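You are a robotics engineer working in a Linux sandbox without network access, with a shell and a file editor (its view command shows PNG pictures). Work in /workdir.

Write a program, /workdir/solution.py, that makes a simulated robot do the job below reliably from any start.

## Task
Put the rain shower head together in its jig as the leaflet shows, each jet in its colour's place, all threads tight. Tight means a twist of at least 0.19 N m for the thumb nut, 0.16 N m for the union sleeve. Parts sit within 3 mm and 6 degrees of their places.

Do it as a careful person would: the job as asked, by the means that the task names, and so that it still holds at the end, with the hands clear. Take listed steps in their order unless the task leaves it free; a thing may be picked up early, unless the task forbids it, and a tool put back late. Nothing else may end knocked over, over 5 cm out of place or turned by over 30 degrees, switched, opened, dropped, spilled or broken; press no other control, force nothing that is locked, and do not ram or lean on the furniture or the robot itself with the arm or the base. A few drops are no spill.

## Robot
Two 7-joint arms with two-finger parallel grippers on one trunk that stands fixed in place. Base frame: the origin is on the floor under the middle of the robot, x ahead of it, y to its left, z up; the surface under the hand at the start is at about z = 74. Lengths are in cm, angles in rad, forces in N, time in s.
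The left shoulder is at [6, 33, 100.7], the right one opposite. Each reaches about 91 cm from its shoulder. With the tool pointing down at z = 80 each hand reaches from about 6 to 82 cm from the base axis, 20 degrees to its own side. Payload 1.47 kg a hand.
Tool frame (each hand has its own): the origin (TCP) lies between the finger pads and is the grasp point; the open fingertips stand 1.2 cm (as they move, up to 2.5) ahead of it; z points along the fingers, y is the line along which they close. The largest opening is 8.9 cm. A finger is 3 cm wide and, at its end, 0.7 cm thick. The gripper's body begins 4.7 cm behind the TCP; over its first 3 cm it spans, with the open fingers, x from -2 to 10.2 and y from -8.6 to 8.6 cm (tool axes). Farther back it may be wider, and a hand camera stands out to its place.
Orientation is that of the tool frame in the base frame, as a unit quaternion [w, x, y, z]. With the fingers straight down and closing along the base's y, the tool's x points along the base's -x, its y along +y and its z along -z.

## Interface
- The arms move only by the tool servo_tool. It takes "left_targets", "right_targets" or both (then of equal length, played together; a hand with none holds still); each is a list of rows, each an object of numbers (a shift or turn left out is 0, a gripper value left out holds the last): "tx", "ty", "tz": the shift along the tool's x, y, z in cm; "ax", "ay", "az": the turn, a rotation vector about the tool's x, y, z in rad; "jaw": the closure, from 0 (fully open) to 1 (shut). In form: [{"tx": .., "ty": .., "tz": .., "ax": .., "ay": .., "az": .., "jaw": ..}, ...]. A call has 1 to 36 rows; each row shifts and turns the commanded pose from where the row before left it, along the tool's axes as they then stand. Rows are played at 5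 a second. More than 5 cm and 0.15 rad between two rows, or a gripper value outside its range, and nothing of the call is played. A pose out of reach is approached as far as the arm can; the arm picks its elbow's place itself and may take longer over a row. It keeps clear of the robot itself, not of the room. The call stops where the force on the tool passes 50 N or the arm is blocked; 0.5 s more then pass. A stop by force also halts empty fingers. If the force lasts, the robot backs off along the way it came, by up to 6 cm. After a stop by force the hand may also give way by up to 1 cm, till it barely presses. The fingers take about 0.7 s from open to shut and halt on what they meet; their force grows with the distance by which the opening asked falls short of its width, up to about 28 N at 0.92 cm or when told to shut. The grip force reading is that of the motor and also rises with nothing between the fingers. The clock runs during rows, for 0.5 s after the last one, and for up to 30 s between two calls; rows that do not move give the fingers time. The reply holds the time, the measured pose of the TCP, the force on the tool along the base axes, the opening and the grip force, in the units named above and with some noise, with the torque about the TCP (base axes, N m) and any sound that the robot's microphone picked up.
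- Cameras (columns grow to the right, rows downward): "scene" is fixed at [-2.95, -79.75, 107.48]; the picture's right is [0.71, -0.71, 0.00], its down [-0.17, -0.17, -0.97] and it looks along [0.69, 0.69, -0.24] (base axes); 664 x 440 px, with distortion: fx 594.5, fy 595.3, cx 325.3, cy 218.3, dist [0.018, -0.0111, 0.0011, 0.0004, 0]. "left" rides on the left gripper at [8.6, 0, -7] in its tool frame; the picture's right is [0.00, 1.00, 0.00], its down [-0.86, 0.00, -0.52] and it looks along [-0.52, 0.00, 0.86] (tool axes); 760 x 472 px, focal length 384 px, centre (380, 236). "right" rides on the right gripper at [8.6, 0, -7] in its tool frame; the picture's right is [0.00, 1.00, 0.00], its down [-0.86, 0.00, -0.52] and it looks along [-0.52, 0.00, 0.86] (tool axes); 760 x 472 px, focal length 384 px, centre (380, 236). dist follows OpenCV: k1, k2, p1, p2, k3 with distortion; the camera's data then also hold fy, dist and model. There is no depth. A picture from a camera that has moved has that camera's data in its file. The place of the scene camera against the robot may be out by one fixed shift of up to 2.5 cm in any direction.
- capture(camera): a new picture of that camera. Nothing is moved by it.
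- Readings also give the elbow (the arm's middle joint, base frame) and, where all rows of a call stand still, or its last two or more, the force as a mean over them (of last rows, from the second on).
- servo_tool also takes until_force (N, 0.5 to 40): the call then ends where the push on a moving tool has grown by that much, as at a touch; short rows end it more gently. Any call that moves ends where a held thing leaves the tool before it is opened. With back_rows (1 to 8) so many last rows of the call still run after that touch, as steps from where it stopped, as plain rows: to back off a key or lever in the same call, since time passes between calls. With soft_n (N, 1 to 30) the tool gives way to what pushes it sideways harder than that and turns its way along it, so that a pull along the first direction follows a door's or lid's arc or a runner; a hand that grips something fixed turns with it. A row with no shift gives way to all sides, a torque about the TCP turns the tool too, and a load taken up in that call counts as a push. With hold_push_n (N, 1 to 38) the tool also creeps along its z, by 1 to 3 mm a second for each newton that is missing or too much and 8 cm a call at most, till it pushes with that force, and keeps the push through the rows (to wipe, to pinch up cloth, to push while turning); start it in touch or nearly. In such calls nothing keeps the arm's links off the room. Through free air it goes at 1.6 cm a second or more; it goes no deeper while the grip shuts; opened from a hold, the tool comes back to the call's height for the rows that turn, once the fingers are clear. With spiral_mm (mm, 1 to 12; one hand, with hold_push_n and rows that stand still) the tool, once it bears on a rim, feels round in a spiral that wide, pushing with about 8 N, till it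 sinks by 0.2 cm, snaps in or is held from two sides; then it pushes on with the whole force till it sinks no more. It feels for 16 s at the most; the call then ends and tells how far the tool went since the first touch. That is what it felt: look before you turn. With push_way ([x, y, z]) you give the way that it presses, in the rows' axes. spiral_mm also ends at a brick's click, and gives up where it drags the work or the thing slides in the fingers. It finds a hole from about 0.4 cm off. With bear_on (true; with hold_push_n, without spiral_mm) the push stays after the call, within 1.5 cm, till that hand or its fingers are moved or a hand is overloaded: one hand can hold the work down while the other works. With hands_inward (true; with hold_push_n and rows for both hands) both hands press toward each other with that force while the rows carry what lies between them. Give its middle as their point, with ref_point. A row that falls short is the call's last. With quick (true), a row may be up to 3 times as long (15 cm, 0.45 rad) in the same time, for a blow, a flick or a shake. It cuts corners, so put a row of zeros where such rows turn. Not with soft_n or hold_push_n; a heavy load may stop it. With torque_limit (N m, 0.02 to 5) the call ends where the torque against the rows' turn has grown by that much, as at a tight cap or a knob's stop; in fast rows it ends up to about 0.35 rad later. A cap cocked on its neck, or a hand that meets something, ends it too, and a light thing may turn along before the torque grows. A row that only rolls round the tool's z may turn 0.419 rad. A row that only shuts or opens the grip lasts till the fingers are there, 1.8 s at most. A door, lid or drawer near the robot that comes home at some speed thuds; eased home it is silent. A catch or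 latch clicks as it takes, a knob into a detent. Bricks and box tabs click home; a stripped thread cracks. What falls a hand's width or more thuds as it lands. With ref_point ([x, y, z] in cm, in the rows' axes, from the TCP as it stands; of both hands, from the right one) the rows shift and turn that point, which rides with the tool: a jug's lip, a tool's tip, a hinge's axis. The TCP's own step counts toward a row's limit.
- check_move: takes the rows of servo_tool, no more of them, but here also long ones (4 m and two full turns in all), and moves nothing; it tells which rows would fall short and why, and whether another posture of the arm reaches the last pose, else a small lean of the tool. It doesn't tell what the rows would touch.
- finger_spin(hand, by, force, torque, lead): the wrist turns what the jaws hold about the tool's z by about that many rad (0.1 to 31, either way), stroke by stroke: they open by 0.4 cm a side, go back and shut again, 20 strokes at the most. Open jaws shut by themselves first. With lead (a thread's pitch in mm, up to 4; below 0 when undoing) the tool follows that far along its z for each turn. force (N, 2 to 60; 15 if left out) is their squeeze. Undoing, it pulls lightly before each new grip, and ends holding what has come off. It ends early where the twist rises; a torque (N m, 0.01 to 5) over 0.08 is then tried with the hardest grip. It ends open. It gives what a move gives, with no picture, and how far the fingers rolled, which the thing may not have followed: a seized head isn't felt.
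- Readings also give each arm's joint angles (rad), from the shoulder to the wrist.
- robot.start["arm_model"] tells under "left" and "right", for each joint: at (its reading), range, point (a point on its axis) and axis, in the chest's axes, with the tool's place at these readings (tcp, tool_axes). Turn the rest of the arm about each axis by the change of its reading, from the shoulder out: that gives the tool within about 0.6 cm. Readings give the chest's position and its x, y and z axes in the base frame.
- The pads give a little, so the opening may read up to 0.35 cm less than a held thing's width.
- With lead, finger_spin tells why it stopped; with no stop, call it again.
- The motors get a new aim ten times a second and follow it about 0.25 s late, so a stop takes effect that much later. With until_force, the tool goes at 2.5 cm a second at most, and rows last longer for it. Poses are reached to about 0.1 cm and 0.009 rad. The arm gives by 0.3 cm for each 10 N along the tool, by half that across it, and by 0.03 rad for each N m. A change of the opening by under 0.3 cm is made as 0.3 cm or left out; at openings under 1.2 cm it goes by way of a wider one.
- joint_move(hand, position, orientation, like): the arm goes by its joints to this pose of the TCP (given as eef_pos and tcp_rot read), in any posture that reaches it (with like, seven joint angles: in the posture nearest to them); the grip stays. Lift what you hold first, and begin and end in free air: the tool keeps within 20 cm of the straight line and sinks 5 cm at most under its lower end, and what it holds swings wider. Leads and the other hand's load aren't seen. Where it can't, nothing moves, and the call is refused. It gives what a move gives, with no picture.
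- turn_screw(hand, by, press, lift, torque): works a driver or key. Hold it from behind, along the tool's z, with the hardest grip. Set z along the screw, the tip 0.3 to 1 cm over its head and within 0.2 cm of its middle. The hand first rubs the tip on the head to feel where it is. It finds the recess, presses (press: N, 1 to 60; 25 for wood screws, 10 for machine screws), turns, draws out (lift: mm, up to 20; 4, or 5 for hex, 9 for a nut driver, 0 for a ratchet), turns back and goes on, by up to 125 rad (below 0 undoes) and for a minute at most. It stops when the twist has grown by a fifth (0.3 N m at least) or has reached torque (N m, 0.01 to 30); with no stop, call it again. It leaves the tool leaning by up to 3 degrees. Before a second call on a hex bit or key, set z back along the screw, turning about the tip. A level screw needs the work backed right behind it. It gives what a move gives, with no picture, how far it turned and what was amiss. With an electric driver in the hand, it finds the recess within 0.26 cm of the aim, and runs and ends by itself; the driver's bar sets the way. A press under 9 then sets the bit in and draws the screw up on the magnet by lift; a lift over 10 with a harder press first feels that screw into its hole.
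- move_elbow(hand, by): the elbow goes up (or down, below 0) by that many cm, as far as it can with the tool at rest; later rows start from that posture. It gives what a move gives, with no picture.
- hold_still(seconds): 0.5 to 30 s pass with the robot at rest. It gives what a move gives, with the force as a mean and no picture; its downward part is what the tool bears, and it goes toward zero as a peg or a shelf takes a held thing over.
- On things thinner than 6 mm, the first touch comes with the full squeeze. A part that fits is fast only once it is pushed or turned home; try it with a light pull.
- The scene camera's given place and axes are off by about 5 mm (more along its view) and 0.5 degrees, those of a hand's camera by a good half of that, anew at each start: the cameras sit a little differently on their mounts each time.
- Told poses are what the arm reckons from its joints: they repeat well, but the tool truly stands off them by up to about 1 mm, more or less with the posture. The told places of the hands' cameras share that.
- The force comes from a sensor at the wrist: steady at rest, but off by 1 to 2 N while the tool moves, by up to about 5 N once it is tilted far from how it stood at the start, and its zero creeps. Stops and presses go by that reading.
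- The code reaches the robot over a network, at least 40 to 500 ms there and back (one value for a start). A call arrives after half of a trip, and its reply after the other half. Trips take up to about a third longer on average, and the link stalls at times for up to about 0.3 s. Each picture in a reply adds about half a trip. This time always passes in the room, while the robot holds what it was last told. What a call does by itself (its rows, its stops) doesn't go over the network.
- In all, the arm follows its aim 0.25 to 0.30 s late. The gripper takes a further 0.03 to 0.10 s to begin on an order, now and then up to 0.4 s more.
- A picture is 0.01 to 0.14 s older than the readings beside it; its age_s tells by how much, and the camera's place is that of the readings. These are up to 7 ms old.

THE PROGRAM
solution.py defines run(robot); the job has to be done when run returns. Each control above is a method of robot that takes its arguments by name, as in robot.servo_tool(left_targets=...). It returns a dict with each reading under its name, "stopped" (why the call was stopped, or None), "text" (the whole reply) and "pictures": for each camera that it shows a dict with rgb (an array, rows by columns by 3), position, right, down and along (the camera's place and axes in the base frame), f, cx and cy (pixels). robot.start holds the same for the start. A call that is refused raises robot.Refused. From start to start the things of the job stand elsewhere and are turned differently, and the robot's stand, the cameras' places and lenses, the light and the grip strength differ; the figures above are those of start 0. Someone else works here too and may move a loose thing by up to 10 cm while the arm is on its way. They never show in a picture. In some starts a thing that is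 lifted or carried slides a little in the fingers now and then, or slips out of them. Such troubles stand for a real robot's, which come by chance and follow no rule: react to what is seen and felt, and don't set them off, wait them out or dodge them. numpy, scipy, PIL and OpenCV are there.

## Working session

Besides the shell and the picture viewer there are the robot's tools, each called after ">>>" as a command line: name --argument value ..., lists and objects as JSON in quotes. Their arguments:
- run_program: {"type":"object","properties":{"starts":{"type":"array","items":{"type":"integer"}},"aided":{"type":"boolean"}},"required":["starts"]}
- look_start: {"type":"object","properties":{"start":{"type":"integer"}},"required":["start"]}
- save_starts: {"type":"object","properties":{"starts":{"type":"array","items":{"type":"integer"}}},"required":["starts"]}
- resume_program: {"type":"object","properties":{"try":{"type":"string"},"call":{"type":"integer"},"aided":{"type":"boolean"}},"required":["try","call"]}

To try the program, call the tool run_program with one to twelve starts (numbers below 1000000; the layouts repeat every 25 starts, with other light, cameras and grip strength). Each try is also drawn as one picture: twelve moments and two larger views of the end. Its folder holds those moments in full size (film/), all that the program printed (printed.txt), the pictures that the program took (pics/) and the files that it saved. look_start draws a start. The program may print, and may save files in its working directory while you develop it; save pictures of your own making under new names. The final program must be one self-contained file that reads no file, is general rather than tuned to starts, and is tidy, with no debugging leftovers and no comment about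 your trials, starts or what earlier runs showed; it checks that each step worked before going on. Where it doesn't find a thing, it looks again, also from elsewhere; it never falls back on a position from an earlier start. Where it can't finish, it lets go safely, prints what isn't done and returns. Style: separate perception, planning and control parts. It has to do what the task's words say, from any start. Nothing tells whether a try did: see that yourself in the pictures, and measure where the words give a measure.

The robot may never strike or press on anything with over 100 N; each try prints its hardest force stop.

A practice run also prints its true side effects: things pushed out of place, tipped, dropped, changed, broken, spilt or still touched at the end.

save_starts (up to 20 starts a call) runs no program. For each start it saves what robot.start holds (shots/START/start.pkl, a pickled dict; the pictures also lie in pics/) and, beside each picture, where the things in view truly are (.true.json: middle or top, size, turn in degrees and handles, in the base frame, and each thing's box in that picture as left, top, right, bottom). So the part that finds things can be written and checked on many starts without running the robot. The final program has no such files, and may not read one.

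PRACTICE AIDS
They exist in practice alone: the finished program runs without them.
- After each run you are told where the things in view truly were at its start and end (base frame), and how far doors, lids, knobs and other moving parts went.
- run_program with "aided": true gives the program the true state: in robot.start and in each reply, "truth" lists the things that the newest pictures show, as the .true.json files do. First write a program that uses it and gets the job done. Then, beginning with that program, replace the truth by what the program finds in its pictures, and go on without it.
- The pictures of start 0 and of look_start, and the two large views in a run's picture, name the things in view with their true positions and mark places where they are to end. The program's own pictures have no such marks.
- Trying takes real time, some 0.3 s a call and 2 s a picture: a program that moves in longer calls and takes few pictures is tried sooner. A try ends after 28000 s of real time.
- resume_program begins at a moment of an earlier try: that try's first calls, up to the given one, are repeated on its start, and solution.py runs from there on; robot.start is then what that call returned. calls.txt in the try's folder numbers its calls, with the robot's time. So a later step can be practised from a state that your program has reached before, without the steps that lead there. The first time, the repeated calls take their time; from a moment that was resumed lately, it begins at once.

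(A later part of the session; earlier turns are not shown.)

```bash
cd /workdir && cat src/1_models.py src/2_perception.py
```

```text
"""Assembles the rain shower head in its jig with two arms and their hand cameras.

The file has five parts: models of the things, perception, planning, control and
the job itself. Lengths are in cm, angles in rad, forces in N and torques in N m.
"""
import copy
import itertools
from contextlib import suppress
from dataclasses import dataclass

import cv2
import numpy as np
from scipy.ndimage import distance_transform_edt, map_coordinates, maximum_filter
from scipy.optimize import least_squares
from scipy.spatial.transform import Rotation

# =============================================================================
# Models
# =============================================================================

DEG = np.pi / 180
UP = np.array([0.0, 0.0, 1.0])
TABLE_Z = 74.0
MAX_OPENING = 8.89
LEAFLET_HALF, LEAFLET_HEIGHT, LEAFLET_SLOPE = 21.0, 27.0, 63 * DEG


def unit(v):
    v = np.asarray(v, float)
    return v / np.maximum(np.linalg.norm(v, axis=-1, keepdims=True), 1e-9)


def xyz(x, y, z):
    return np.stack(np.broadcast_arrays(x, y, z), axis=-1).astype(float)


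def turn(vector):
    return Rotation.from_rotvec(vector).as_matrix()


def heading(yaw):
    return xyz(np.cos(yaw), np.sin(yaw), 0)


def leaning(tilt, yaw):
    """The turn that tips what is upright by tilt toward yaw."""
    return turn(tilt * heading(yaw + np.pi / 2))


def bearing(v):
    return np.arctan2(v[1], v[0])


def wrap(angle, period=2 * np.pi):
    return (angle + period / 2) % period - period / 2


def flat_distance(a, b):
    return float(np.hypot(a[0] - b[0], a[1] - b[1]))


class Pose:
    """A rigid placement: calling it maps points from its own frame to the outer one."""

    def __init__(self, p, R=None):
        self.p = np.array(p, float)
        self.R = np.eye(3) if R is None else R

    def __call__(self, points):
        return np.asarray(points) @ self.R.T + self.p

    def __matmul__(self, other):
        return Pose(self(other.p), self.R @ other.R)

    def inverse(self):
        return Pose(-self.p @ self.R, self.R.T)

    def shifted(self, by):
        return Pose(self.p + by, self.R)

    def raised(self, by):
        return self.shifted(by * UP)

    def turned(self, vector, about):
        R = turn(vector)
        return Pose(about + R @ (self.p - about), R @ self.R)

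    @property
    def axis(self):
        return self.R[:, 2]

    @property
    def tilt(self):
        return float(np.arccos(np.clip(self.R[2, 2], -1, 1)))

    @property
    def yaw(self):
        return bearing(self.R[:, 0])


def circle(radius, z, x=0.0, y=0.0):
    """Edge elements of a level circle: rows of a point and its tangent."""
    a = np.linspace(0, 2 * np.pi, int(14 + 14 * radius), endpoint=False)
    return np.hstack([radius * heading(a) + [x, y, z], heading(a + np.pi / 2)])


def line(start, end, step=0.3):
    start, end = np.asarray(start, float), np.asarray(end, float)
    n = max(1, int(np.linalg.norm(end - start) / step))
    points = start + np.outer((np.arange(n) + 0.5) / n, end - start)
    return np.hstack([points, np.tile(unit(end - start), (n, 1))])


def corners(half, z=0.0):
    return xyz(half * np.array([1, -1, -1, 1]), half * np.array([1, 1, -1, -1]), z)


def square(half, z):
    c = corners(half, z)
    return np.vstack([line(c[i - 1], c[i], 0.6) for i in range(4)])


@dataclass
class Hold:
    """Where a part is gripped: its width there, and two heights over its foot."""
    width: float
    lowest: float           # of the finger pads
    pinch: float            # of the middle of the gripped face


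class Round:
    """A turned part, standing on its foot at the origin: cylinders (radius, from, to)."""

    def __init__(self, name, colour, sections, bores=(0, 0), ball=None, rests=(), steady=0.0, hold=None):
        self.name, self.colour, self.sections, self.hold = name, colour, sections, hold
        self.steady = steady        # let go within this tilt, it falls back on its foot
        self.ball = ball            # radius and height of a spherical section
        self.rests = rests          # tilts at which it can lie on a level surface
        self.height = sections[-1][2]
        self.middle = UP * self.height / 2
        self._z = np.arange(-0.1, self.height + 0.1, 0.02)
        self._r = np.full_like(self._z, -1.0)
        for r, z0, z1 in sections:
            self._r[(self._z > z0 + 0.02) & (self._z < z1 - 0.02)] = r
        if ball:
            bulge = ball[0] ** 2 - (self._z - ball[1]) ** 2
            self._r = np.where(bulge > 0, np.maximum(self._r, np.sqrt(abs(bulge))), self._r)
        self.radius = self._r.max()
        radii = [0] + [r for r, _, _ in sections] + [0]
        rims = [circle(r, z) for r, z in zip(bores, (0, self.height)) if r]
        for i, (r, z0, z1) in enumerate(sections):
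            rims += [circle(r, z) for z, beside in ((z0, radii[i]), (z1, radii[i + 2])) if r > beside]
        self._rims = np.vstack(rims)
        ends = ((sections[0][0], bores[0], 0), (sections[-1][0], bores[1], self.height))
        self._skin = np.vstack([circle((r + bore) / 2, z) for r, bore, z in ends]
                               + [circle(r, (z0 + z1) / 2) for r, z0, z1 in sections])[:, :3]

    def _in_sight(self, points, eye):
        steps = np.geomspace(0.08, 5.0, 26)[:, None, None]
        way = points + steps * unit(eye - points)
        inside = np.hypot(way[..., 0], way[..., 1]) < np.interp(way[..., 2], self._z, self._r) - 0.03
        return ~inside.any(axis=0)

    def edges(self, eye):
        """The rims and outlines that show from eye."""
        found = [self._rims]
        for (r, z0, z1), side in itertools.product(self.sections, (-1, 1)):
            if np.hypot(*eye[:2]) > r + 0.15 * abs(eye[2]):
                at = r * heading(bearing(eye) + side * np.arccos(r / np.hypot(*eye[:2])))
                found.append(line(at + z0 * UP, at + z1 * UP))
        if self.ball:
            facing = Rotation.align_vectors([eye - self.ball[1] * UP], [UP])[0].as_matrix()
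            ring = circle(self.ball[0], 0)
            found.append(np.hstack([ring[:, :3] @ facing.T + self.ball[1] * UP, ring[:, 3:] @ facing.T]))
        found = np.vstack(found)
        return found[self._in_sight(found[:, :3], eye)]

    def skin(self, eye):
        """Surface points that show the part's colour from eye."""
        return self._skin[self._in_sight(self._skin, eye)]

    def depth(self, tilt):
        """How far the lowest point lies under the middle at this tilt."""
        solid = self._r > 0
        along = (self.middle[2] - self._z[solid]) * np.cos(tilt) + 0.03 * abs(np.cos(tilt))
        return float((along + self._r[solid] * np.sin(tilt)).max())

    def resting(self, middle, floor, tilt=0.0, yaw=0.0):
        """The pose on a level floor, with the top leaning toward yaw."""
        R = leaning(tilt, yaw)
        return Pose([middle[0], middle[1], floor + self.depth(tilt)] - R @ self.middle, R)


class Flat:
    """A square part: fixed edges, and round posts that stand on it."""

    def __init__(self, name, colour, half, height, rims, skin, posts=(), hold=None):
        self.name, self.colour, self.half, self.height, self.hold = name, colour, half, height, hold
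        self.middle = UP * height / 2
        self._rims, self._skin, self._posts = np.vstack(rims), skin, posts

    def edges(self, eye):
        return np.vstack([self._rims] + [post.edges(eye - at) + [*at, 0, 0, 0] for post, at in self._posts])

    def skin(self, eye):
        return self._skin


def jet(name, colour):
    return Round(name, colour, [(1.12, 0, 0.6), (1.45, 0.6, 0.85), (0.88, 0.85, 2.0)], (0.48, 0.48),
                 rests=(61 * DEG, 115 * DEG), steady=32 * DEG, hold=Hold(1.76, 1.05, 1.55))


RAIN_JET, MIST_JET, MASSAGE_JET = jet("rain jet", "blue"), jet("mist jet", "white"), jet("massage jet", "red")
NUT = Round("thumb nut", "gold", [(0.9, 0, 0.4), (1.24, 0.4, 1.5)], (0.3, 0.3),
            rests=(90 * DEG,), steady=32 * DEG, hold=Hold(2.54, 0.28, 0.95))
LIMITER = Round("flow limiter", "green", [(0.81, 0, 0.7), (1.25, 0.7, 1.6)], (0.45, 0.47),
                rests=(58 * DEG, 90 * DEG), steady=22 * DEG, hold=Hold(2.5, 0.8, 1.15))
BALL_JOINT = Round("ball joint", "gold", [(0.38, 0, 0.5), (0.74, 1.0, 4.7)], (0, 0.57), ball=(1.06, 1.35),
                   rests=(96 * DEG,), hold=Hold(1.46, 3.0, 3.8))
SLEEVE = Round("union sleeve", "steel", [(1.75, 0, 3.5)], (1.35, 0.875),
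               rests=(90 * DEG,), steady=22 * DEG, hold=Hold(3.5, 1.5, 2.3))
FILTER = Round("inlet filter", "gold", [(0.47, 0, 1.03), (0.92, 1.03, 2.0)], (0, 0.38),
               rests=(64 * DEG, 90 * DEG), steady=5 * DEG, hold=Hold(1.9, 1.1, 1.5))
KIT = {RAIN_JET: 4, MIST_JET: 4, MASSAGE_JET: 1, NUT: 4, LIMITER: 1, BALL_JOINT: 1, SLEEVE: 1, FILTER: 1}

# The face plate's frame has its origin in the middle of its upper face.
PLATE_LEVEL = 0.95          # that face over the table
RIM_HEIGHT = 0.6
JIG_HALF = 9.4
HOLE_PITCH, HOLE_RADIUS = 4.2, 1.19
HOLES = [xyz(i, k, 0) * HOLE_PITCH for i in (1, 0, -1) for k in (1, 0, -1)]
JET_FOR_HOLE = [(MASSAGE_JET, MIST_JET, RAIN_JET)[np.count_nonzero(hole)] for hole in HOLES]
SEAL_WALL = 7.22            # from the seal frame's middle to the middle of a wall
STUD_FEET = corners(6.3)
STUD = Round("stud", "gold", [(0.27, 0, 3.05)])
STUD_END = Round("stud end", "gold", [(0.28, 0, 1.0)])
SPIGOT = Round("spigot", "gold", [(1.31, 0, 2.43)], (0, 0.89))
PIPE_END = Round("pipe end", "gold", [(0.73, 0, 1.0)], (0, 0.56))
STUD_POSTS = [(STUD, foot) for foot in STUD_FEET]
STUD_SKIN = np.vstack([STUD_FEET + z * UP for z in (2.3, 2.6, 2.9)])

COVER = Flat("back cover", "steel", 8.0, 1.34, [square(8.0, 1.34)] + [circle(0.4, 1.34, *at[:2]) for at in STUD_FEET],
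             square(7.0, 1.34)[::3, :3], [(SPIGOT, 1.34 * UP)], Hold(2.6, 1.7, 2.7))
SEAL = Flat("seal frame", "orange", 7.45, 1.6, [square(7.45, 1.6), square(7.0, 1.6)], square(SEAL_WALL, 1.6)[:, :3],
            hold=Hold(0.45, 0.75, 1.2))
JIG = Flat("jig", "black", JIG_HALF, RIM_HEIGHT,
           [square(half, z) for half, z in ((7.7, RIM_HEIGHT), (8.0, RIM_HEIGHT), (JIG_HALF, 0), (JIG_HALF, -PLATE_LEVEL))],
           square(8.7, 0)[:, :3])
ON_PLATE = (RAIN_JET, MIST_JET, MASSAGE_JET, SEAL, COVER)


def face_plate(filled=()):
    """The face plate as it looks with jets in the holes of these numbers."""
    rims = [circle(1.45, 0.3, *at[:2]) if i in filled else circle(HOLE_RADIUS, 0, *at[:2])
            for i, at in enumerate(HOLES)]
    return Flat("face plate", "gold", 8.0, 0.0, rims, STUD_SKIN, STUD_POSTS)


def fingertip(opening):
    """How far the fingertips stand ahead of the TCP; they swing on links 5.5 cm long."""
    return np.sqrt(5.5 ** 2 - (opening / 2 - 0.9) ** 2) - 2.98


def finger_blocks(opening):
    """The corners of the convex pieces of both fingers, in the tool frame."""
    pieces = [(1.5, 0.0, 4.2, 0.7, 0.7), (0.6, 0.8, 4.2, 1.35, 1.35), (1.9, 4.1, 7.5, 1.2, 4.2)]
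    return [np.array([[x, side * (opening / 2 + y), fingertip(opening) - back]
                      for back, thick in ((front, thin), (rear, thick))
                      for y in (0, thick) for x in (-half, half)])
            for side in (-1, 1) for half, front, rear, thin, thick in pieces]


# =============================================================================
# Perception
# =============================================================================

CAMERA_IN_TOOL = Pose([8.63, 0, -7.0], turn([0, -31.15 * DEG, 0]) @ turn(90 * DEG * UP))
CELL = 0.4                  # of the maps seen from above
MAP_X, MAP_Y = np.meshgrid(np.arange(20, 112, CELL), np.arange(-76, 76, CELL), indexing="ij")


def ramp(value, zero, one):
    return np.clip((value - zero) / (one - zero), 0, 1)


# How well a pixel shows a colour, from its redness, blueness and brightness
# (all logarithmic, and taken against the table's).
COLOURS = {
    "table": lambda r, b, v: ramp(np.hypot(r, b), 0.13, 0.07),
    "blue": lambda r, b, v: ramp(b - r, 0.2, 0.45),
    "red": lambda r, b, v: ramp(r, 0.45, 0.7) * ramp(b, -0.35, -0.2),
    "green": lambda r, b, v: ramp(r, -0.1, -0.25) * ramp(b, 0.05, -0.1),
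    "gold": lambda r, b, v: ramp(b - 0.3 * np.maximum(v, 0), -0.18, -0.35) * ramp(r, -0.05, 0.1),
    "orange": lambda r, b, v: ramp(r + 0.3 * b, 0.22, 0.32) * ramp(b, -0.2, -0.35),
    "white": lambda r, b, v: ramp(np.hypot(r - 0.19, b - 0.13), 0.19, 0.12) * ramp(v, -0.4, 0.0),
    "steel": lambda r, b, v: ramp(np.hypot(r - 0.2, b - 0.07), 0.2, 0.14),
    "black": lambda r, b, v: ramp(v, -0.3, -0.55) * ramp(np.hypot(r, b), 0.07, 0.13),
}


def doubled(directions):
    """The directions with their angles doubled, so that opposite ones become the same."""
    x, y = directions.T
    return np.stack([x * x - y * y, 2 * x * y], axis=-1)


def edge_grain(rgb, faint):
    """For each pixel the doubled direction of its edge, the shorter the fainter the edge is."""
    gx, gy = (cv2.Sobel(np.log(rgb + 12), cv2.CV_32F, *order, scale=1 / 8) for order in ((1, 0), (0, 1)))
    xx, yy, xy = (gx * gx).sum(2), (gy * gy).sum(2), (gx * gy).sum(2)
    return np.dstack([xx - yy, 2 * xy]) / (xx + yy + faint ** 2)[..., None]


class Camera:
    """What has been learnt about one hand camera."""

    def __init__(self):
        self.mount = np.zeros(6)    # its shift and turn from the told place, in its own axes
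        self.offset = np.zeros(3)   # from its arm's reckoning to the frame that both arms share
        self.table_tone = np.array([-0.14, -0.22, 4.6], np.float32)


class View:
    """A hand camera's picture, with its geometry and its colour and edge maps."""

    def __init__(self, picture, camera, opening):
        self.camera = camera
        self.told = Pose(picture["position"], np.column_stack([picture[k] for k in ("right", "down", "along")]))
        self.f = picture["f"]
        self.centre = np.array([picture["cx"], picture["cy"]]) - 0.5
        self.rgb = cv2.GaussianBlur(np.asarray(picture["rgb"], np.float32), (0, 0), 0.8)
        log = np.log(self.rgb + 12)
        tone = np.dstack([log[..., 0] - log[..., 1], log[..., 2] - log[..., 1], log[..., 1]])
        sample = tone[::4, ::4].reshape(-1, 3)
        table = sample[np.linalg.norm(sample[:, :2] - camera.table_tone[:2], axis=1) < 0.13]
        if len(table) > 0.1 * len(sample):
            camera.table_tone = np.median(table, axis=0)
        self.tone = tone - camera.table_tone
        self.grain = edge_grain(self.rgb, 0.05)
        self.clear = np.zeros(tone.shape[:2], np.uint8)
        self.clear[3:-3, 3:-3] = 1
        for block in finger_blocks(opening):
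            self.hide(self.tool(block), 3 if camera.mount.any() else 24)

    @property
    def pose(self):
        return self.told.shifted(self.camera.offset) @ Pose(self.camera.mount[:3], turn(self.camera.mount[3:]))

    @property
    def tool(self):
        return self.told.shifted(self.camera.offset) @ CAMERA_IN_TOOL.inverse()

    def blurred(self):
        """A copy with wider edges, for a coarse search."""
< truncated lines 356-416 >
...How far along each normal the picture has an edge, and a weight for it."""
        steps = np.arange(-reach - 0.75, reach + 0.8, 0.25)
        way = pixels[:, None] + normals[:, None] * steps[:, None]
        values = np.stack([map_coordinates(self.rgb[..., c], [way[..., 1], way[..., 0]], order=1, mode="nearest")
                           for c in range(3)], axis=-1)
        rise = np.linalg.norm(values[:, 6:] - values[:, :-6], axis=-1)
        steps = steps[3:-3]
        peak = np.zeros_like(rise, bool)
        peak[:, 1:-1] = (rise[:, 1:-1] >= rise[:, :-2]) & (rise[:, 1:-1] > rise[:, 2:])
        contrast = peak * rise / (values[:, 3:-3].mean(-1) + 25)
        best = (contrast * np.exp(-0.7 * (steps / reach) ** 2)).argmax(axis=1)
        weight = ramp(contrast[np.arange(len(best)), best], 0.04, 0.2) * self.clear[self.at(pixels)]
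        return steps[best], weight


def rarity(directions):
    """Weights that make all edge directions count alike, so that a straight line can't pass for a part."""
    weight = 1 / (3 + ramp(directions @ directions.T, 0.7, 1).sum(1))
    return weight / weight.mean()


def match(shape, pose, views, shifts=np.zeros((1, 3)), by_colour=False):
    """How well the views show the shape at pose (0 to 1), for each of the shifts. Glare and
    shade change a part's colour, so that counts in full only where parts are to be told apart."""
    edge, edge_count, tint, tint_count = np.zeros((4, len(shifts)))
    needed = 1.0
    for view in views:
        points, _, normals = view.outline(shape, pose)
        index = view.at(view.project(points + shifts[:, None]))
        weight = view.clear[index] * (rarity(doubled(normals)) if by_colour and shape in KIT else 1)
        edge += ((view.grain[index] * doubled(normals)).sum(-1) * weight).sum(-1)
        edge_count += weight.sum(-1)
        needed = max(needed, min(0.6 * len(points), 60))
        skin = pose(shape.skin(pose.inverse()(view.pose.p)))
        index = view.at(view.project(skin + shifts[:, None]))
        tint += (view.colour(shape.colour, index) * view.clear[index]).sum(-1)
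        tint_count += view.clear[index].sum(-1)
    colour = ramp(tint / np.maximum(tint_count, 1), 0.1, 0.5)
    return edge / np.maximum(edge_count, needed) * (colour if by_colour else 0.8 + 0.2 * colour)


def slide(shape, pose, views, reach, step, by_colour=False):
    """The best match, and its pose, among level shifts of up to reach."""
    ticks = np.arange(-reach, reach + step / 2, step)
    shifts = xyz(*np.meshgrid(ticks, ticks), 0).reshape(-1, 3)
    scores = match(shape, pose, views, shifts, by_colour)
    return float(scores.max()), pose.shifted(shifts[scores.argmax()])


def edge_equations(shape, pose, view, reach):
    """The misfit of each edge element, its weight, and how it changes with a shift of the shape
    and a turn about its middle."""
    points, pixels, normals = view.outline(shape, pose)
    misfit, weight = view.nearest_edges(pixels, normals, reach)
    local = view.pose.inverse()(points)
    pull = view.f / local[:, 2:] * np.column_stack([normals, -(normals * local[:, :2]).sum(1) / local[:, 2]])
    pull = pull @ view.pose.R.T
    return misfit, weight, np.hstack([pull, np.cross(points - pose(shape.middle), pull)])


def robust_step(jacobian, misfit, weight, moved, play, tolerance):
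    """A least-squares step that discounts outliers and keeps moved + step near 0, within play."""
    step = np.zeros(len(play))
    for _ in range(6):
        w = 0.25 * weight / (1 + ((misfit - jacobian @ step) / tolerance) ** 2)
        step = np.linalg.solve((jacobian.T * w) @ jacobian + np.diag(play ** -2.0),
                               jacobian.T @ (w * misfit) - moved / play ** 2)
    return step


def fit(shape, pose, views, play, axes=np.eye(3), reaches=(4, 3, 2, 2)):
    """Draws the shape's edges onto the views'. play tells how far the pose may be out:
    three shifts and three turns along the given axes."""
    basis = np.kron(np.eye(2), axes)
    play, moved = np.maximum(play, 1e-5), np.zeros(6)
    for reach in reaches:
        misfit, weight, jacobian = map(np.concatenate, zip(*(edge_equations(shape, pose, v, reach) for v in views)))
        step = robust_step(jacobian @ basis, misfit, weight, moved, play, 0.3 * reach)
        moved += step
        step = basis @ step
        pose = pose.turned(step[3:], pose(shape.middle)).shifted(step[:3])
    return pose


def calibrate(camera, views, plate):
    """Finds how the camera sits on its mount from views of the empty face plate,
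    taken from several sides. Returns the plate's pose as that arm has it."""
    shape, marks = face_plate(), np.vstack([HOLES, STUD_SKIN[-4:]])
    play = np.array([1, 1, 0.06, 0.1] + [0.3] * 3 + [0.01] * 3)
    seen = [fit(shape, slide(shape, plate, [view], 1.5, 0.1)[1], [view], [1, 1, 1, 0.01, 0.01, 0.1], reaches=(7, 5, 3, 2))
            for view in views]
    targets = [view.project(pose(marks)) for view, pose in zip(views, seen)]

    def placed(values):
        camera.mount = values[4:]
        return plate.turned(values[3] * UP, plate.p).shifted(values[:3])

    def misfit(values):
        points = placed(values)(marks)
        return np.r_[np.ravel([view.project(points) - target for view, target in zip(views, targets)]) / 2, values / play]

    return placed(least_squares(misfit, 0 * play, x_scale=play, loss="soft_l1").x)


def from_above(views, feature, z, measure=View.colour):
    """A map of how well the views show the feature, by default a colour, at level z, and of how many see each cell."""
    total, count = np.zeros((2, *MAP_X.shape), np.float32)
    for view in views:
        index = view.at(view.project(xyz(MAP_X, MAP_Y, z)))
        total += measure(view, feature, index) * view.clear[index]
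        count += view.clear[index]
    return total / np.maximum(count, 1), count


def find_pattern(views, z, bands, size=15):
    """The best pose for a pattern at level z. bands: (colour, weight, test), where test picks
    the cells, by their offsets from the pattern's origin, that count for that colour."""
    maps = {colour: from_above(views, colour, z)[0] for colour, _, _ in bands}
    ticks = np.arange(-int(size / CELL), int(size / CELL) + 1) * CELL
    x, y = np.meshgrid(ticks, ticks, indexing="ij")
    best_score, best_pose = -np.inf, None
    for yaw in np.arange(-45, 45, 2.5) * DEG:
        u, v = x * np.cos(yaw) + y * np.sin(yaw), y * np.cos(yaw) - x * np.sin(yaw)
        score = 0
        for colour, weight, test in bands:
            cells = test(u, v).astype(np.float32)
            score = score + cv2.filter2D(maps[colour], -1, weight * cells / cells.sum(), borderType=cv2.BORDER_CONSTANT)
        if score.max() > best_score:
            cell = score.argmax()
            best_score, best_pose = score.max(), Pose([MAP_X.flat[cell], MAP_Y.flat[cell], z], turn(yaw * UP))
    return best_score, best_pose


def band(inner, outer):
    return lambda u, v: (np.maximum(abs(u), abs(v)) >= inner) & (np.maximum(abs(u), abs(v)) <= outer)


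def strip(near, far, inner, outer):
    return lambda u, v: (u >= near) & (u <= far) & (abs(v) >= inner) & (abs(v) <= outer)


def in_holes(u, v):
    return band(0, 6)(u, v) & (np.hypot(wrap(u, HOLE_PITCH), wrap(v, HOLE_PITCH)) < 1.0)


PATTERNS = {
    "face plate": [("black", 1, band(8.2, 9.2)), ("black", 1, in_holes), ("black", -2, band(5.8, 7.2)),
                   ("table", 0.5, band(10.2, 11)), ("table", -1, band(0, 9))],
    "seal frame": [("orange", 2, band(6.9, 7.6)), ("orange", -1, band(4.8, 5.8)), ("orange", -1, band(8.6, 9.6))],
    "back cover": [("steel", 1, band(4, 7.8)), ("black", -1, band(4, 9.6)), ("table", 1, band(8.4, 9.6)),
                   ("gold", 0.7, band(0, 1.2))],
    "leaflet": [("white", 1, strip(0, 1.5, 0, LEAFLET_HALF)), ("table", -1, strip(0, 3, 0, LEAFLET_HALF)),
                ("table", 2, strip(-2, 0, 0, LEAFLET_HALF)),
                ("table", 0.3, strip(0, 2, LEAFLET_HALF, LEAFLET_HALF + 3))],
}
LEVEL_PLAY = np.array([1, 1, 0.03, 0, 0, 0.2])
FREE_PLAY = np.array([1, 1, 0.4, 0.25, 0.25, 0.25])
SURE, LIKELY = 0.55, 0.38   # scores of a match


@dataclass(eq=False)
class Thing:
    """A part where it was last seen."""
    shape: object
    pose: Pose
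    score: float = 1.0

    @property
    def middle(self):
        return self.pose(self.shape.middle)

    @property
    def upright(self):
        return self.pose.tilt < (5 if self.shape in KIT else 2.5) * DEG


def best(things):
    return max(things, key=lambda thing: thing.score)


def settle(shape, pose, views, reach, play=LEVEL_PLAY, axes=np.eye(3), by_colour=False):
    """The shape as the views show it within reach of pose."""
    pose = fit(shape, slide(shape, pose, views, reach, max(0.04, reach / 10), by_colour)[1], views, play, axes)
    return Thing(shape, pose, float(match(shape, pose, views, by_colour=by_colour)[0]))


def loosened(shape, pose, views, by_colour=False):
    """The shape as the views show it near pose, at any height and tilt."""
    pose = fit(shape, pose, views, FREE_PLAY, reaches=(7, 5, 3, 2, 2))
    return Thing(shape, pose, float(match(shape, pose, views, by_colour=by_colour)[0]))


def find_seated(shape, goal, views):
    """The part, if the views plainly show it at or next to goal; else None."""
    seen = settle(shape, goal, views, 0.4)
    if shape not in KIT:
        seen = loosened(shape, seen.pose, views)
        return seen if seen.score > 0.7 else None
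    return seen if seen.score > 0.6 and flat_distance(seen.pose.p, goal.p) < 0.28 else None


def find_held(held, view):
    """The held part, in the tool frame, slid along the pads to where the view shows it."""
    slides = np.arange(-0.9, 0.91, 0.03)
    shifts = np.outer(slides, unit(np.cross([0, 1, 0], held.pose.axis if held.shape is SEAL else UP)))
    scores = match(held.shape, view.tool @ held.pose, [view], shifts @ view.tool.R.T) * (1 - 0.3 * abs(slides))
    return Thing(held.shape, held.pose.shifted(shifts[scores.argmax()]), float(scores.max()))


def find_flat(shape, views, level):
    """The best candidate for a square part whose origin is at this level."""
    pose = find_pattern(views, level + 0.7 * shape.height, PATTERNS[shape.name])[1]
    return settle(shape, pose.raised(-0.7 * shape.height), views, 0.8, by_colour=True)


def find_leaflet(views):
    """The middle of the leaflet's lower edge, with x pointing under it, or None."""
    score, pose = find_pattern(views, TABLE_Z, PATTERNS["leaflet"], LEAFLET_HALF + 4)
    return pose if score > 1.6 else None


def find_table(views):
    """A map of the table top."""
    tint, count = from_above(views, "table", TABLE_Z)
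    green = cv2.morphologyEx((tint * count > 0.7).astype(np.uint8), cv2.MORPH_OPEN, np.ones((9, 9)))
    return cv2.fillConvexPoly(np.zeros_like(green), cv2.convexHull(cv2.findNonZero(green)), 1)


def find_clutter(views, bare):
    """The middle, yaw and half sizes of each large patch that isn't table where it should be bare."""
    tint, count = from_above(views, "table", TABLE_Z + 1)
    patches = cv2.morphologyEx(((tint < 0.4) & (count > 1) & bare).astype(np.uint8), cv2.MORPH_OPEN, np.ones((5, 5)))
    found = []
    for contour in cv2.findContours(patches.T.copy(), cv2.RETR_EXTERNAL, cv2.CHAIN_APPROX_SIMPLE)[0]:
        middle, size, angle = cv2.minAreaRect(contour)
        if 25 < cv2.contourArea(contour) * CELL ** 2 < 400:
            found.append((np.array(middle) * CELL + [MAP_X[0, 0], MAP_Y[0, 0]], angle * DEG,
                          (np.array(size) + 1.5) * CELL / 2))
    return found


def spots(views, feature, z, measure=View.colour):
    """The places at level z where the views show a patch of the feature, the plainest first."""
    tint = from_above(views, feature, z, measure)[0]
    blob = cv2.GaussianBlur(tint, (0, 0), 0.8 / CELL) - cv2.GaussianBlur(tint, (0, 0), 3.0 / CELL)
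    peaks = (blob == maximum_filter(blob, 7)) & (blob > 0.12)
    return xyz(MAP_X[peaks], MAP_Y[peaks], z)[np.argsort(-blob[peaks])]


def best_views(views, point, count=3):
    """The nearest of the views that show the point and what is round it."""
    showing = [view for view in views if view.sees(point + corners(1.0)).sum() >= 3]
    return sorted(showing, key=lambda view: np.linalg.norm(view.pose.p - point))[:count]


def find_standing(shape, spot, floor, views):
    return settle(shape, shape.resting(spot, floor), views, 1.5 if shape.height > 3 else 1.0, by_colour=True)


def find_fallen(shape, spot, floor, views):
    """The best match near spot among all the ways in which a round part can rest on a level floor."""
    coarse = [view.blurred() for view in views]
    poses = [slide(shape, shape.resting(spot, floor, tilt), coarse, 1.2, 0.15, True)[1] for tilt in (0, np.pi)]
    for tilt in shape.rests:
        found = [slide(shape, shape.resting(spot, floor, tilt, yaw), coarse, 1.4, 0.2, True)
                 for yaw in np.arange(0, 360, 15) * DEG]
        poses += [pose for _, pose in sorted(found, key=lambda pair: -pair[0])[:5]]
    return best(settle(shape, pose, views, 0.12, [1, 1, 0.05, 0.03, 0.03, 0.5], by_colour=True) for pose in poses)


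def find_askew(shape, middle, views, attitudes, reach=1.0):
    """The best match for a shape that is propped on other things: near middle, or up to 3 cm higher."""
    coarse, ticks = [view.blurred() for view in views], np.linspace(-reach, reach, 9)
    shifts = xyz(*np.meshgrid(ticks, ticks, np.arange(-0.9, 3.1, 0.35))).reshape(-1, 3)
    found = []
    for R in attitudes:
        pose = Pose(middle - R @ shape.middle, R)
        scores = match(shape, pose, coarse, shifts, True)
        found.append(Thing(shape, pose.shifted(shifts[scores.argmax()]), scores.max()))
    found.sort(key=lambda thing: -thing.score)
    return best(loosened(shape, fit(shape, thing.pose, views, FREE_PLAY, reaches=[7 * reach]), views, True)
                for thing in found[:12])


def tilts_up_to(limit, step):
    """Attitudes, about step degrees apart, that lean by up to limit degrees."""
    return [leaning(tilt, yaw) for tilt in np.arange(0, limit + 1, step) * DEG
            for yaw in np.linspace(0, 2 * np.pi, int(360 / step * np.sin(tilt)) + 1, endpoint=False)]


def find_propped(thing, views):
    """The best match near the thing in any attitude that it can take on top of others."""
    shape = thing.shape
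    if shape in KIT:
        return find_askew(shape, thing.middle, views, tilts_up_to(180, 20))
    if shape is SEAL:
        attitudes = [R @ turn((thing.pose.yaw + swing * DEG) * UP) for R in tilts_up_to(20, 5) for swing in (-4, 0, 4)]
        return find_askew(shape, thing.middle, views, attitudes, 2.0)
    spigot = find_askew(SPIGOT, thing.pose(shape.height * UP + SPIGOT.middle), views, tilts_up_to(24, 8), 1.6).pose
    poses = [spigot @ Pose(-shape.height * UP, turn(yaw * DEG * UP)) for yaw in range(0, 90, 6)]
    return best(loosened(shape, fit(shape, pose, views, FREE_PLAY, reaches=(18, 12)), views, True) for pose in poses)
```

```bash
cd /workdir && sed -n 80,150p src/2_perception.py; cat src/3_scene.py
```

```text
    def tool(self):
        return self.told.shifted(self.camera.offset) @ CAMERA_IN_TOOL.inverse()

    def blurred(self):
        """A copy with wider edges, for a coarse search."""
        twin = copy.copy(self)
        twin.grain = edge_grain(cv2.GaussianBlur(self.rgb, (0, 0), 2.2), 0.02) * (self.grain != 0)
        return twin

    def without(self, things):
        """A copy that lacks the edges of these things."""
        twin = copy.copy(self)
        twin.grain, twin.clear = self.grain.copy(), self.clear.copy()
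        for thing in things:
            points, pixels, normals = self.outline(thing.shape, thing.pose)
            known = np.zeros_like(self.grain)
            for pixel, normal, scale in zip(pixels, normals, self.f / np.linalg.norm(points - self.pose.p, axis=1)):
                ends = np.round(pixel + np.outer([-0.3, 0.3], scale * normal[::-1] * [1, -1])).astype(int).tolist()
                cv2.line(known, *ends, doubled(normal).tolist(), int(3 + 0.3 * scale))
            index = np.nonzero(known[..., 0])
            twin.grain[index] *= (known[index] * unit(self.grain[index])).sum(1, keepdims=True) < 0.7
        return twin

    def project(self, points):
        local = self.pose.inverse()(points)
        return self.f * local[..., :2] / np.maximum(local[..., 2:], 0.5) + self.centre

    def on_level(self, pixels, z):
        """Where the rays through these pixels meet the level z."""
        pose = self.pose
        rays = np.insert((pixels - self.centre) / self.f, 2, 1, axis=-1) @ pose.R.T
        return pose.p + rays * (z - pose.p[2]) / np.minimum(rays[..., 2:], -0.05)

    def hide(self, points, margin):
        """Leaves the outline of these points, and margin pixels round it, out of account."""
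        points = points[self.pose.inverse()(points)[:, 2] > 0]
        if len(points):
            hull = cv2.convexHull(self.project(points).round().astype(np.int32))
            cv2.fillConvexPoly(self.clear, hull, 0)
            cv2.polylines(self.clear, [hull], True, 0, 2 * margin)

    def at(self, pixels):
        """The index of the nearest pixels; what lies outside falls on the unclear border."""
        rows, cols = self.clear.shape
        return (np.clip(pixels[..., 1] + 0.5, 0, rows - 1).astype(int),
                np.clip(pixels[..., 0] + 0.5, 0, cols - 1).astype(int))

    def sees(self, points):
        return self.clear[self.at(self.project(points))] > 0

    def colour(self, name, index):
        return COLOURS[name](*np.moveaxis(self.tone[index], -1, 0))

    def edginess(self, blur, index):
        return 3 * cv2.GaussianBlur(np.linalg.norm(self.grain, axis=-1), (0, 0), blur)[index]

    def outline(self, shape, pose):
        """The shape's visible edge points, with their pixels and normals in the picture."""
        edges = shape.edges(pose.inverse()(self.pose.p))
        points = pose(edges[:, :3])
        pixels = self.project(points)
        along = unit(self.project(points + 0.01 * edges[:, 3:] @ pose.R.T) - pixels)
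        return points, pixels, along[:, ::-1] * [1, -1]

    def nearest_edges(self, pixels, normals, reach):
        """How far along each normal the picture has an edge, and a weight for it."""
        steps = np.arange(-reach - 0.75, reach + 0.8, 0.25)
        way = pixels[:, None] + normals[:, None] * steps[:, None]
        values = np.stack([map_coordinates(self.rgb[..., c], [way[..., 1], way[..., 0]], order=1, mode="nearest")
                           for c in range(3)], axis=-1)
        rise = np.linalg.norm(values[:, 6:] - values[:, :-6], axis=-1)


def block(middle, yaw, half_x, half_y, radius, top):
    """An obstacle: a rectangle, grown by radius, that reaches from the table up to top."""
    return [middle[0], middle[1], yaw, half_x, half_y, radius, top]


def frame_blocks(pose, middle, half_width, height):
    walls = pose(middle * heading(np.arange(4) * 90 * DEG) + height * UP)
    return [block(wall, pose.yaw + i * 90 * DEG, half_width, middle + half_width, 0, wall[2])
            for i, wall in enumerate(walls)]


def blocks_of(thing):
    shape, pose = thing.shape, thing.pose
    if shape is SEAL:
        return frame_blocks(pose, SEAL_WALL, shape.half - SEAL_WALL, shape.height)
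    if shape is COVER:
        face = pose @ Pose(shape.height * UP)
        return [block(face.p, pose.yaw, shape.half, shape.half, 0, face.p[2])] + blocks_of(Thing(SPIGOT, face))
    if thing.upright:
        sections = shape.sections + ([(shape.ball[0], 0, sum(shape.ball))] if shape.ball else [])
        return [block(pose.p, 0, 0, 0, r, pose.p[2] + z1) for r, _, z1 in sections]
    return [block(thing.middle, bearing(pose.axis), max(0, shape.height / 2 - 0.7) * np.sin(pose.tilt), 0,
                  shape.radius, thing.middle[2] + shape.depth(np.pi - pose.tilt))]


def plan_distance(points, blocks):
    """The distance, seen from above, from each point (rows) to each block (columns)."""
    x, y, yaw, half_x, half_y, radius, _ = np.reshape(blocks, (-1, 7)).T
    dx, dy = points[:, :1] - x, points[:, 1:2] - y
    u = abs(dx * np.cos(yaw) + dy * np.sin(yaw)) - half_x
    v = abs(dy * np.cos(yaw) - dx * np.sin(yaw)) - half_y
    return np.hypot(np.maximum(u, 0), np.maximum(v, 0)) + np.minimum(np.maximum(u, v), 0) - radius


class Scene:
    """What is known of the table and the things on it."""

    def __init__(self, views, plate, leaflet):
        self.plate, self.leaflet = plate, leaflet
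        table = np.pad(find_table(views), 1)
        self.inland = (distance_transform_edt(table) - distance_transform_edt(1 - table))[1:-1, 1:-1] * CELL
        self.loose, self.built, self.clutter = [], [], []
        self.tried = []         # the grips that have been tried on the part in hand
        self.variety = 0.0      # how much chance goes into the choice of a move

    def note_clutter(self, views):
        """Takes what else lies on the table for obstacles."""
        cells = xyz(MAP_X, MAP_Y, TABLE_Z).reshape(-1, 3)
        known = np.minimum(plan_distance(cells, self.blocks()).min(1), self.leaflet_distance(cells) - 6)
        bare = (known.reshape(MAP_X.shape) > 0.5) & (self.inland > 2)
        self.clutter = [block(middle, yaw, *half, 0, TABLE_Z + 1.7) for middle, yaw, half in find_clutter(views, bare)]

    def blocks(self, without=()):
        plate = self.plate
        found = [block(plate.p, plate.yaw, JIG_HALF, JIG_HALF, 0, plate.p[2])] + self.clutter
        found += frame_blocks(plate, JIG_HALF - 0.95, 0.95, RIM_HEIGHT)
        found += [block(foot, 0, 0, 0, STUD.radius, foot[2] + STUD.height) for foot in plate(STUD_FEET)]
        found += [b for thing in self.loose + self.built if thing not in without for b in blocks_of(thing)]
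        return np.array(found)

    def leaflet_distance(self, points):
        u, v, w = self.leaflet.inverse()(points).T
        return np.max([w * np.cos(LEAFLET_SLOPE) - u * np.sin(LEAFLET_SLOPE), w - LEAFLET_HEIGHT,
                       abs(v) - LEAFLET_HALF - 0.5], axis=0)

    def from_edge(self, point):
        """How far the point lies inside the table's edge."""
        cell = np.round((point[:2] - [MAP_X[0, 0], MAP_Y[0, 0]]) / CELL).astype(int)
        return self.inland[tuple(np.clip(cell, 0, np.array(MAP_X.shape) - 1))]

    def floors(self):
        """The blocks that are wide enough for a part to lie on."""
        return [b for b in self.blocks() if min(b[3:5]) > 2]

    def floor_at(self, point):
        return max([TABLE_Z] + [b[6] for b in self.floors() if plan_distance(point[None], b) < 0])

    def on_jig(self, point):
        return abs(self.plate.inverse()(point)[:2]).max() < JIG_HALF

    def missing(self, shape):
        return KIT.get(shape, 1) - sum(thing.shape is shape for thing in self.loose + self.built)

    def has_room(self, point, gap):
        """Whether a small part can be there: on the table, and gap or more from other small things."""
        narrow = [b for b in self.blocks() if min(b[3:5]) < 0.5]
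        return (self.from_edge(point) > -2 and self.leaflet_distance(point[None])[0] > 1
                and plan_distance(point[None], narrow).min() > gap)

    def take_stock(self, views):
        """Adds the parts that the views plainly show standing."""
        things = [find_flat(shape, views, TABLE_Z) for shape in (SEAL, COVER)]
        things += [find_standing(shape, spot, floor, best_views(views, spot))
                   for shape in KIT for spot, floor in self._candidates(shape, views)]
        for thing in sorted(things, key=lambda thing: -thing.score):
            plain = thing.score > SURE and (thing.shape not in KIT or self.has_room(thing.middle, 0.5))
            if plain and self.missing(thing.shape):
                self.loose.append(thing)

    def leads(self, shape, views):
        """Where the views seem to show a missing part, the likeliest first."""
        views = self._unexplained(views, self._open_things())
        if shape is SEAL:
            things = [find_flat(shape, views, TABLE_Z + rise) for rise in (0, 1, 2)]
        elif shape is COVER:
            spigots = [find_standing(SPIGOT, spot, level, best_views(views, spot))
                       for level in TABLE_Z + shape.height + np.arange(0, 4.5, 0.8)
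                       for spot in spots(views, SPIGOT.colour, level + 1.5)[:12] if best_views(views, spot)]
            spigots = [spigot for spigot in spigots if spigot.score > 0.3]
            things = [Thing(shape, spigot.pose.raised(-shape.height), spigot.score / 2) for spigot in spigots]
            things.append(find_flat(shape, views, TABLE_Z))
        else:
            places = itertools.chain(self._candidates(shape, views), self._odd_places(shape, views))
            things = [find_fallen(shape, spot, floor, best_views(views, spot)) for spot, floor in places]
        leads = []
        for thing in sorted(things, key=lambda thing: -thing.score):
            apart = all(flat_distance(thing.middle, lead.middle) > 2 for lead in leads)
            if thing.score > (0.15 if shape in KIT else 0.05) and apart and self._is_new(thing):
                leads.append(thing)
        return leads

    def identify(self, guess, views):
        """The poses in which close views may show the part near guess."""
        shape, views = guess.shape, self._unexplained(views, self._open_things(guess.shape.colour))
        found = [loosened(shape, settle(shape, guess.pose, views, 0.8).pose, views, True), find_propped(guess, views)]
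        for spot in [guess.middle, *spots(views, shape.colour, guess.middle[2])] if shape in KIT else []:
            if flat_distance(spot, guess.middle) < 5:
                found.append(find_fallen(shape, spot, self.floor_at(spot), views))
                found[-1].score += 0.06
        return [thing for thing in found if thing.score > LIKELY and self._is_new(thing) and not self._is_sunk(thing)]

    def _unexplained(self, views, things):
        """The views without the edges of these things and without the leaflet."""
        up, across = np.meshgrid(np.linspace(0, LEAFLET_HEIGHT, 20), np.linspace(-LEAFLET_HALF, LEAFLET_HALF, 30))
        sheet = self.leaflet(xyz(up / np.tan(LEAFLET_SLOPE), 1.04 * across, up).reshape(-1, 3))
        views = [view.without(things) for view in views]
        for view in views:
            view.hide(sheet, 6)
        return views

    def _open_things(self, colour=None):
        """The known things that aren't covered, or those of them that have this colour."""
        things = [thing for thing in self.loose + self.built
                  if thing.pose(thing.shape.height * UP)[2] > self.floor_at(thing.middle) - 0.2]
        things += [Thing(SPIGOT, thing.pose @ Pose(COVER.height * UP)) for thing in things if thing.shape is COVER]
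        things += [Thing(JIG, self.plate)] + [Thing(STUD, Pose(foot)) for foot in self.plate(STUD_FEET)]
        return [thing for thing in things if colour in (None, thing.shape.colour)]

    def _is_new(self, thing):
        return all(np.linalg.norm(thing.middle - other.middle) > 1.3 for other in self._open_things(thing.shape.colour)
                   if thing.shape in KIT and other.shape in (*KIT, SPIGOT))

    def _is_sunk(self, thing):
        """Whether a small part would reach into what it rests on, as only a jet in a hole does."""
        floor = self.floor_at(thing.middle)
        floor -= 0.75 if floor == self.plate.p[2] else 0.17
        return thing.shape in KIT and thing.middle[2] - thing.shape.depth(thing.pose.tilt) < floor

    def _candidates(self, shape, views):
        for floor in {TABLE_Z} | {b[6] for b in self.floors()}:
            for spot in spots(views, shape.colour, floor + min(0.7 * shape.height, 2.2)):
                if self.floor_at(spot) == floor and self.has_room(spot, 0.3) and best_views(views, spot):
                    yield spot, floor

    def _odd_places(self, shape, views):
        """On the steel of the shower head, where pale parts don't stand out by their colour."""
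        floor = self.floor_at(self.plate.p)
        if floor == self.plate.p[2]:
            views = [view.without([Thing(face_plate(), self.plate)]) for view in views]
        for spot in spots(views, 3, floor + 0.75 * shape.height, View.edginess):
            if self.on_jig(spot) and self.has_room(spot, 0) and best_views(views, spot):
                yield spot, floor
```

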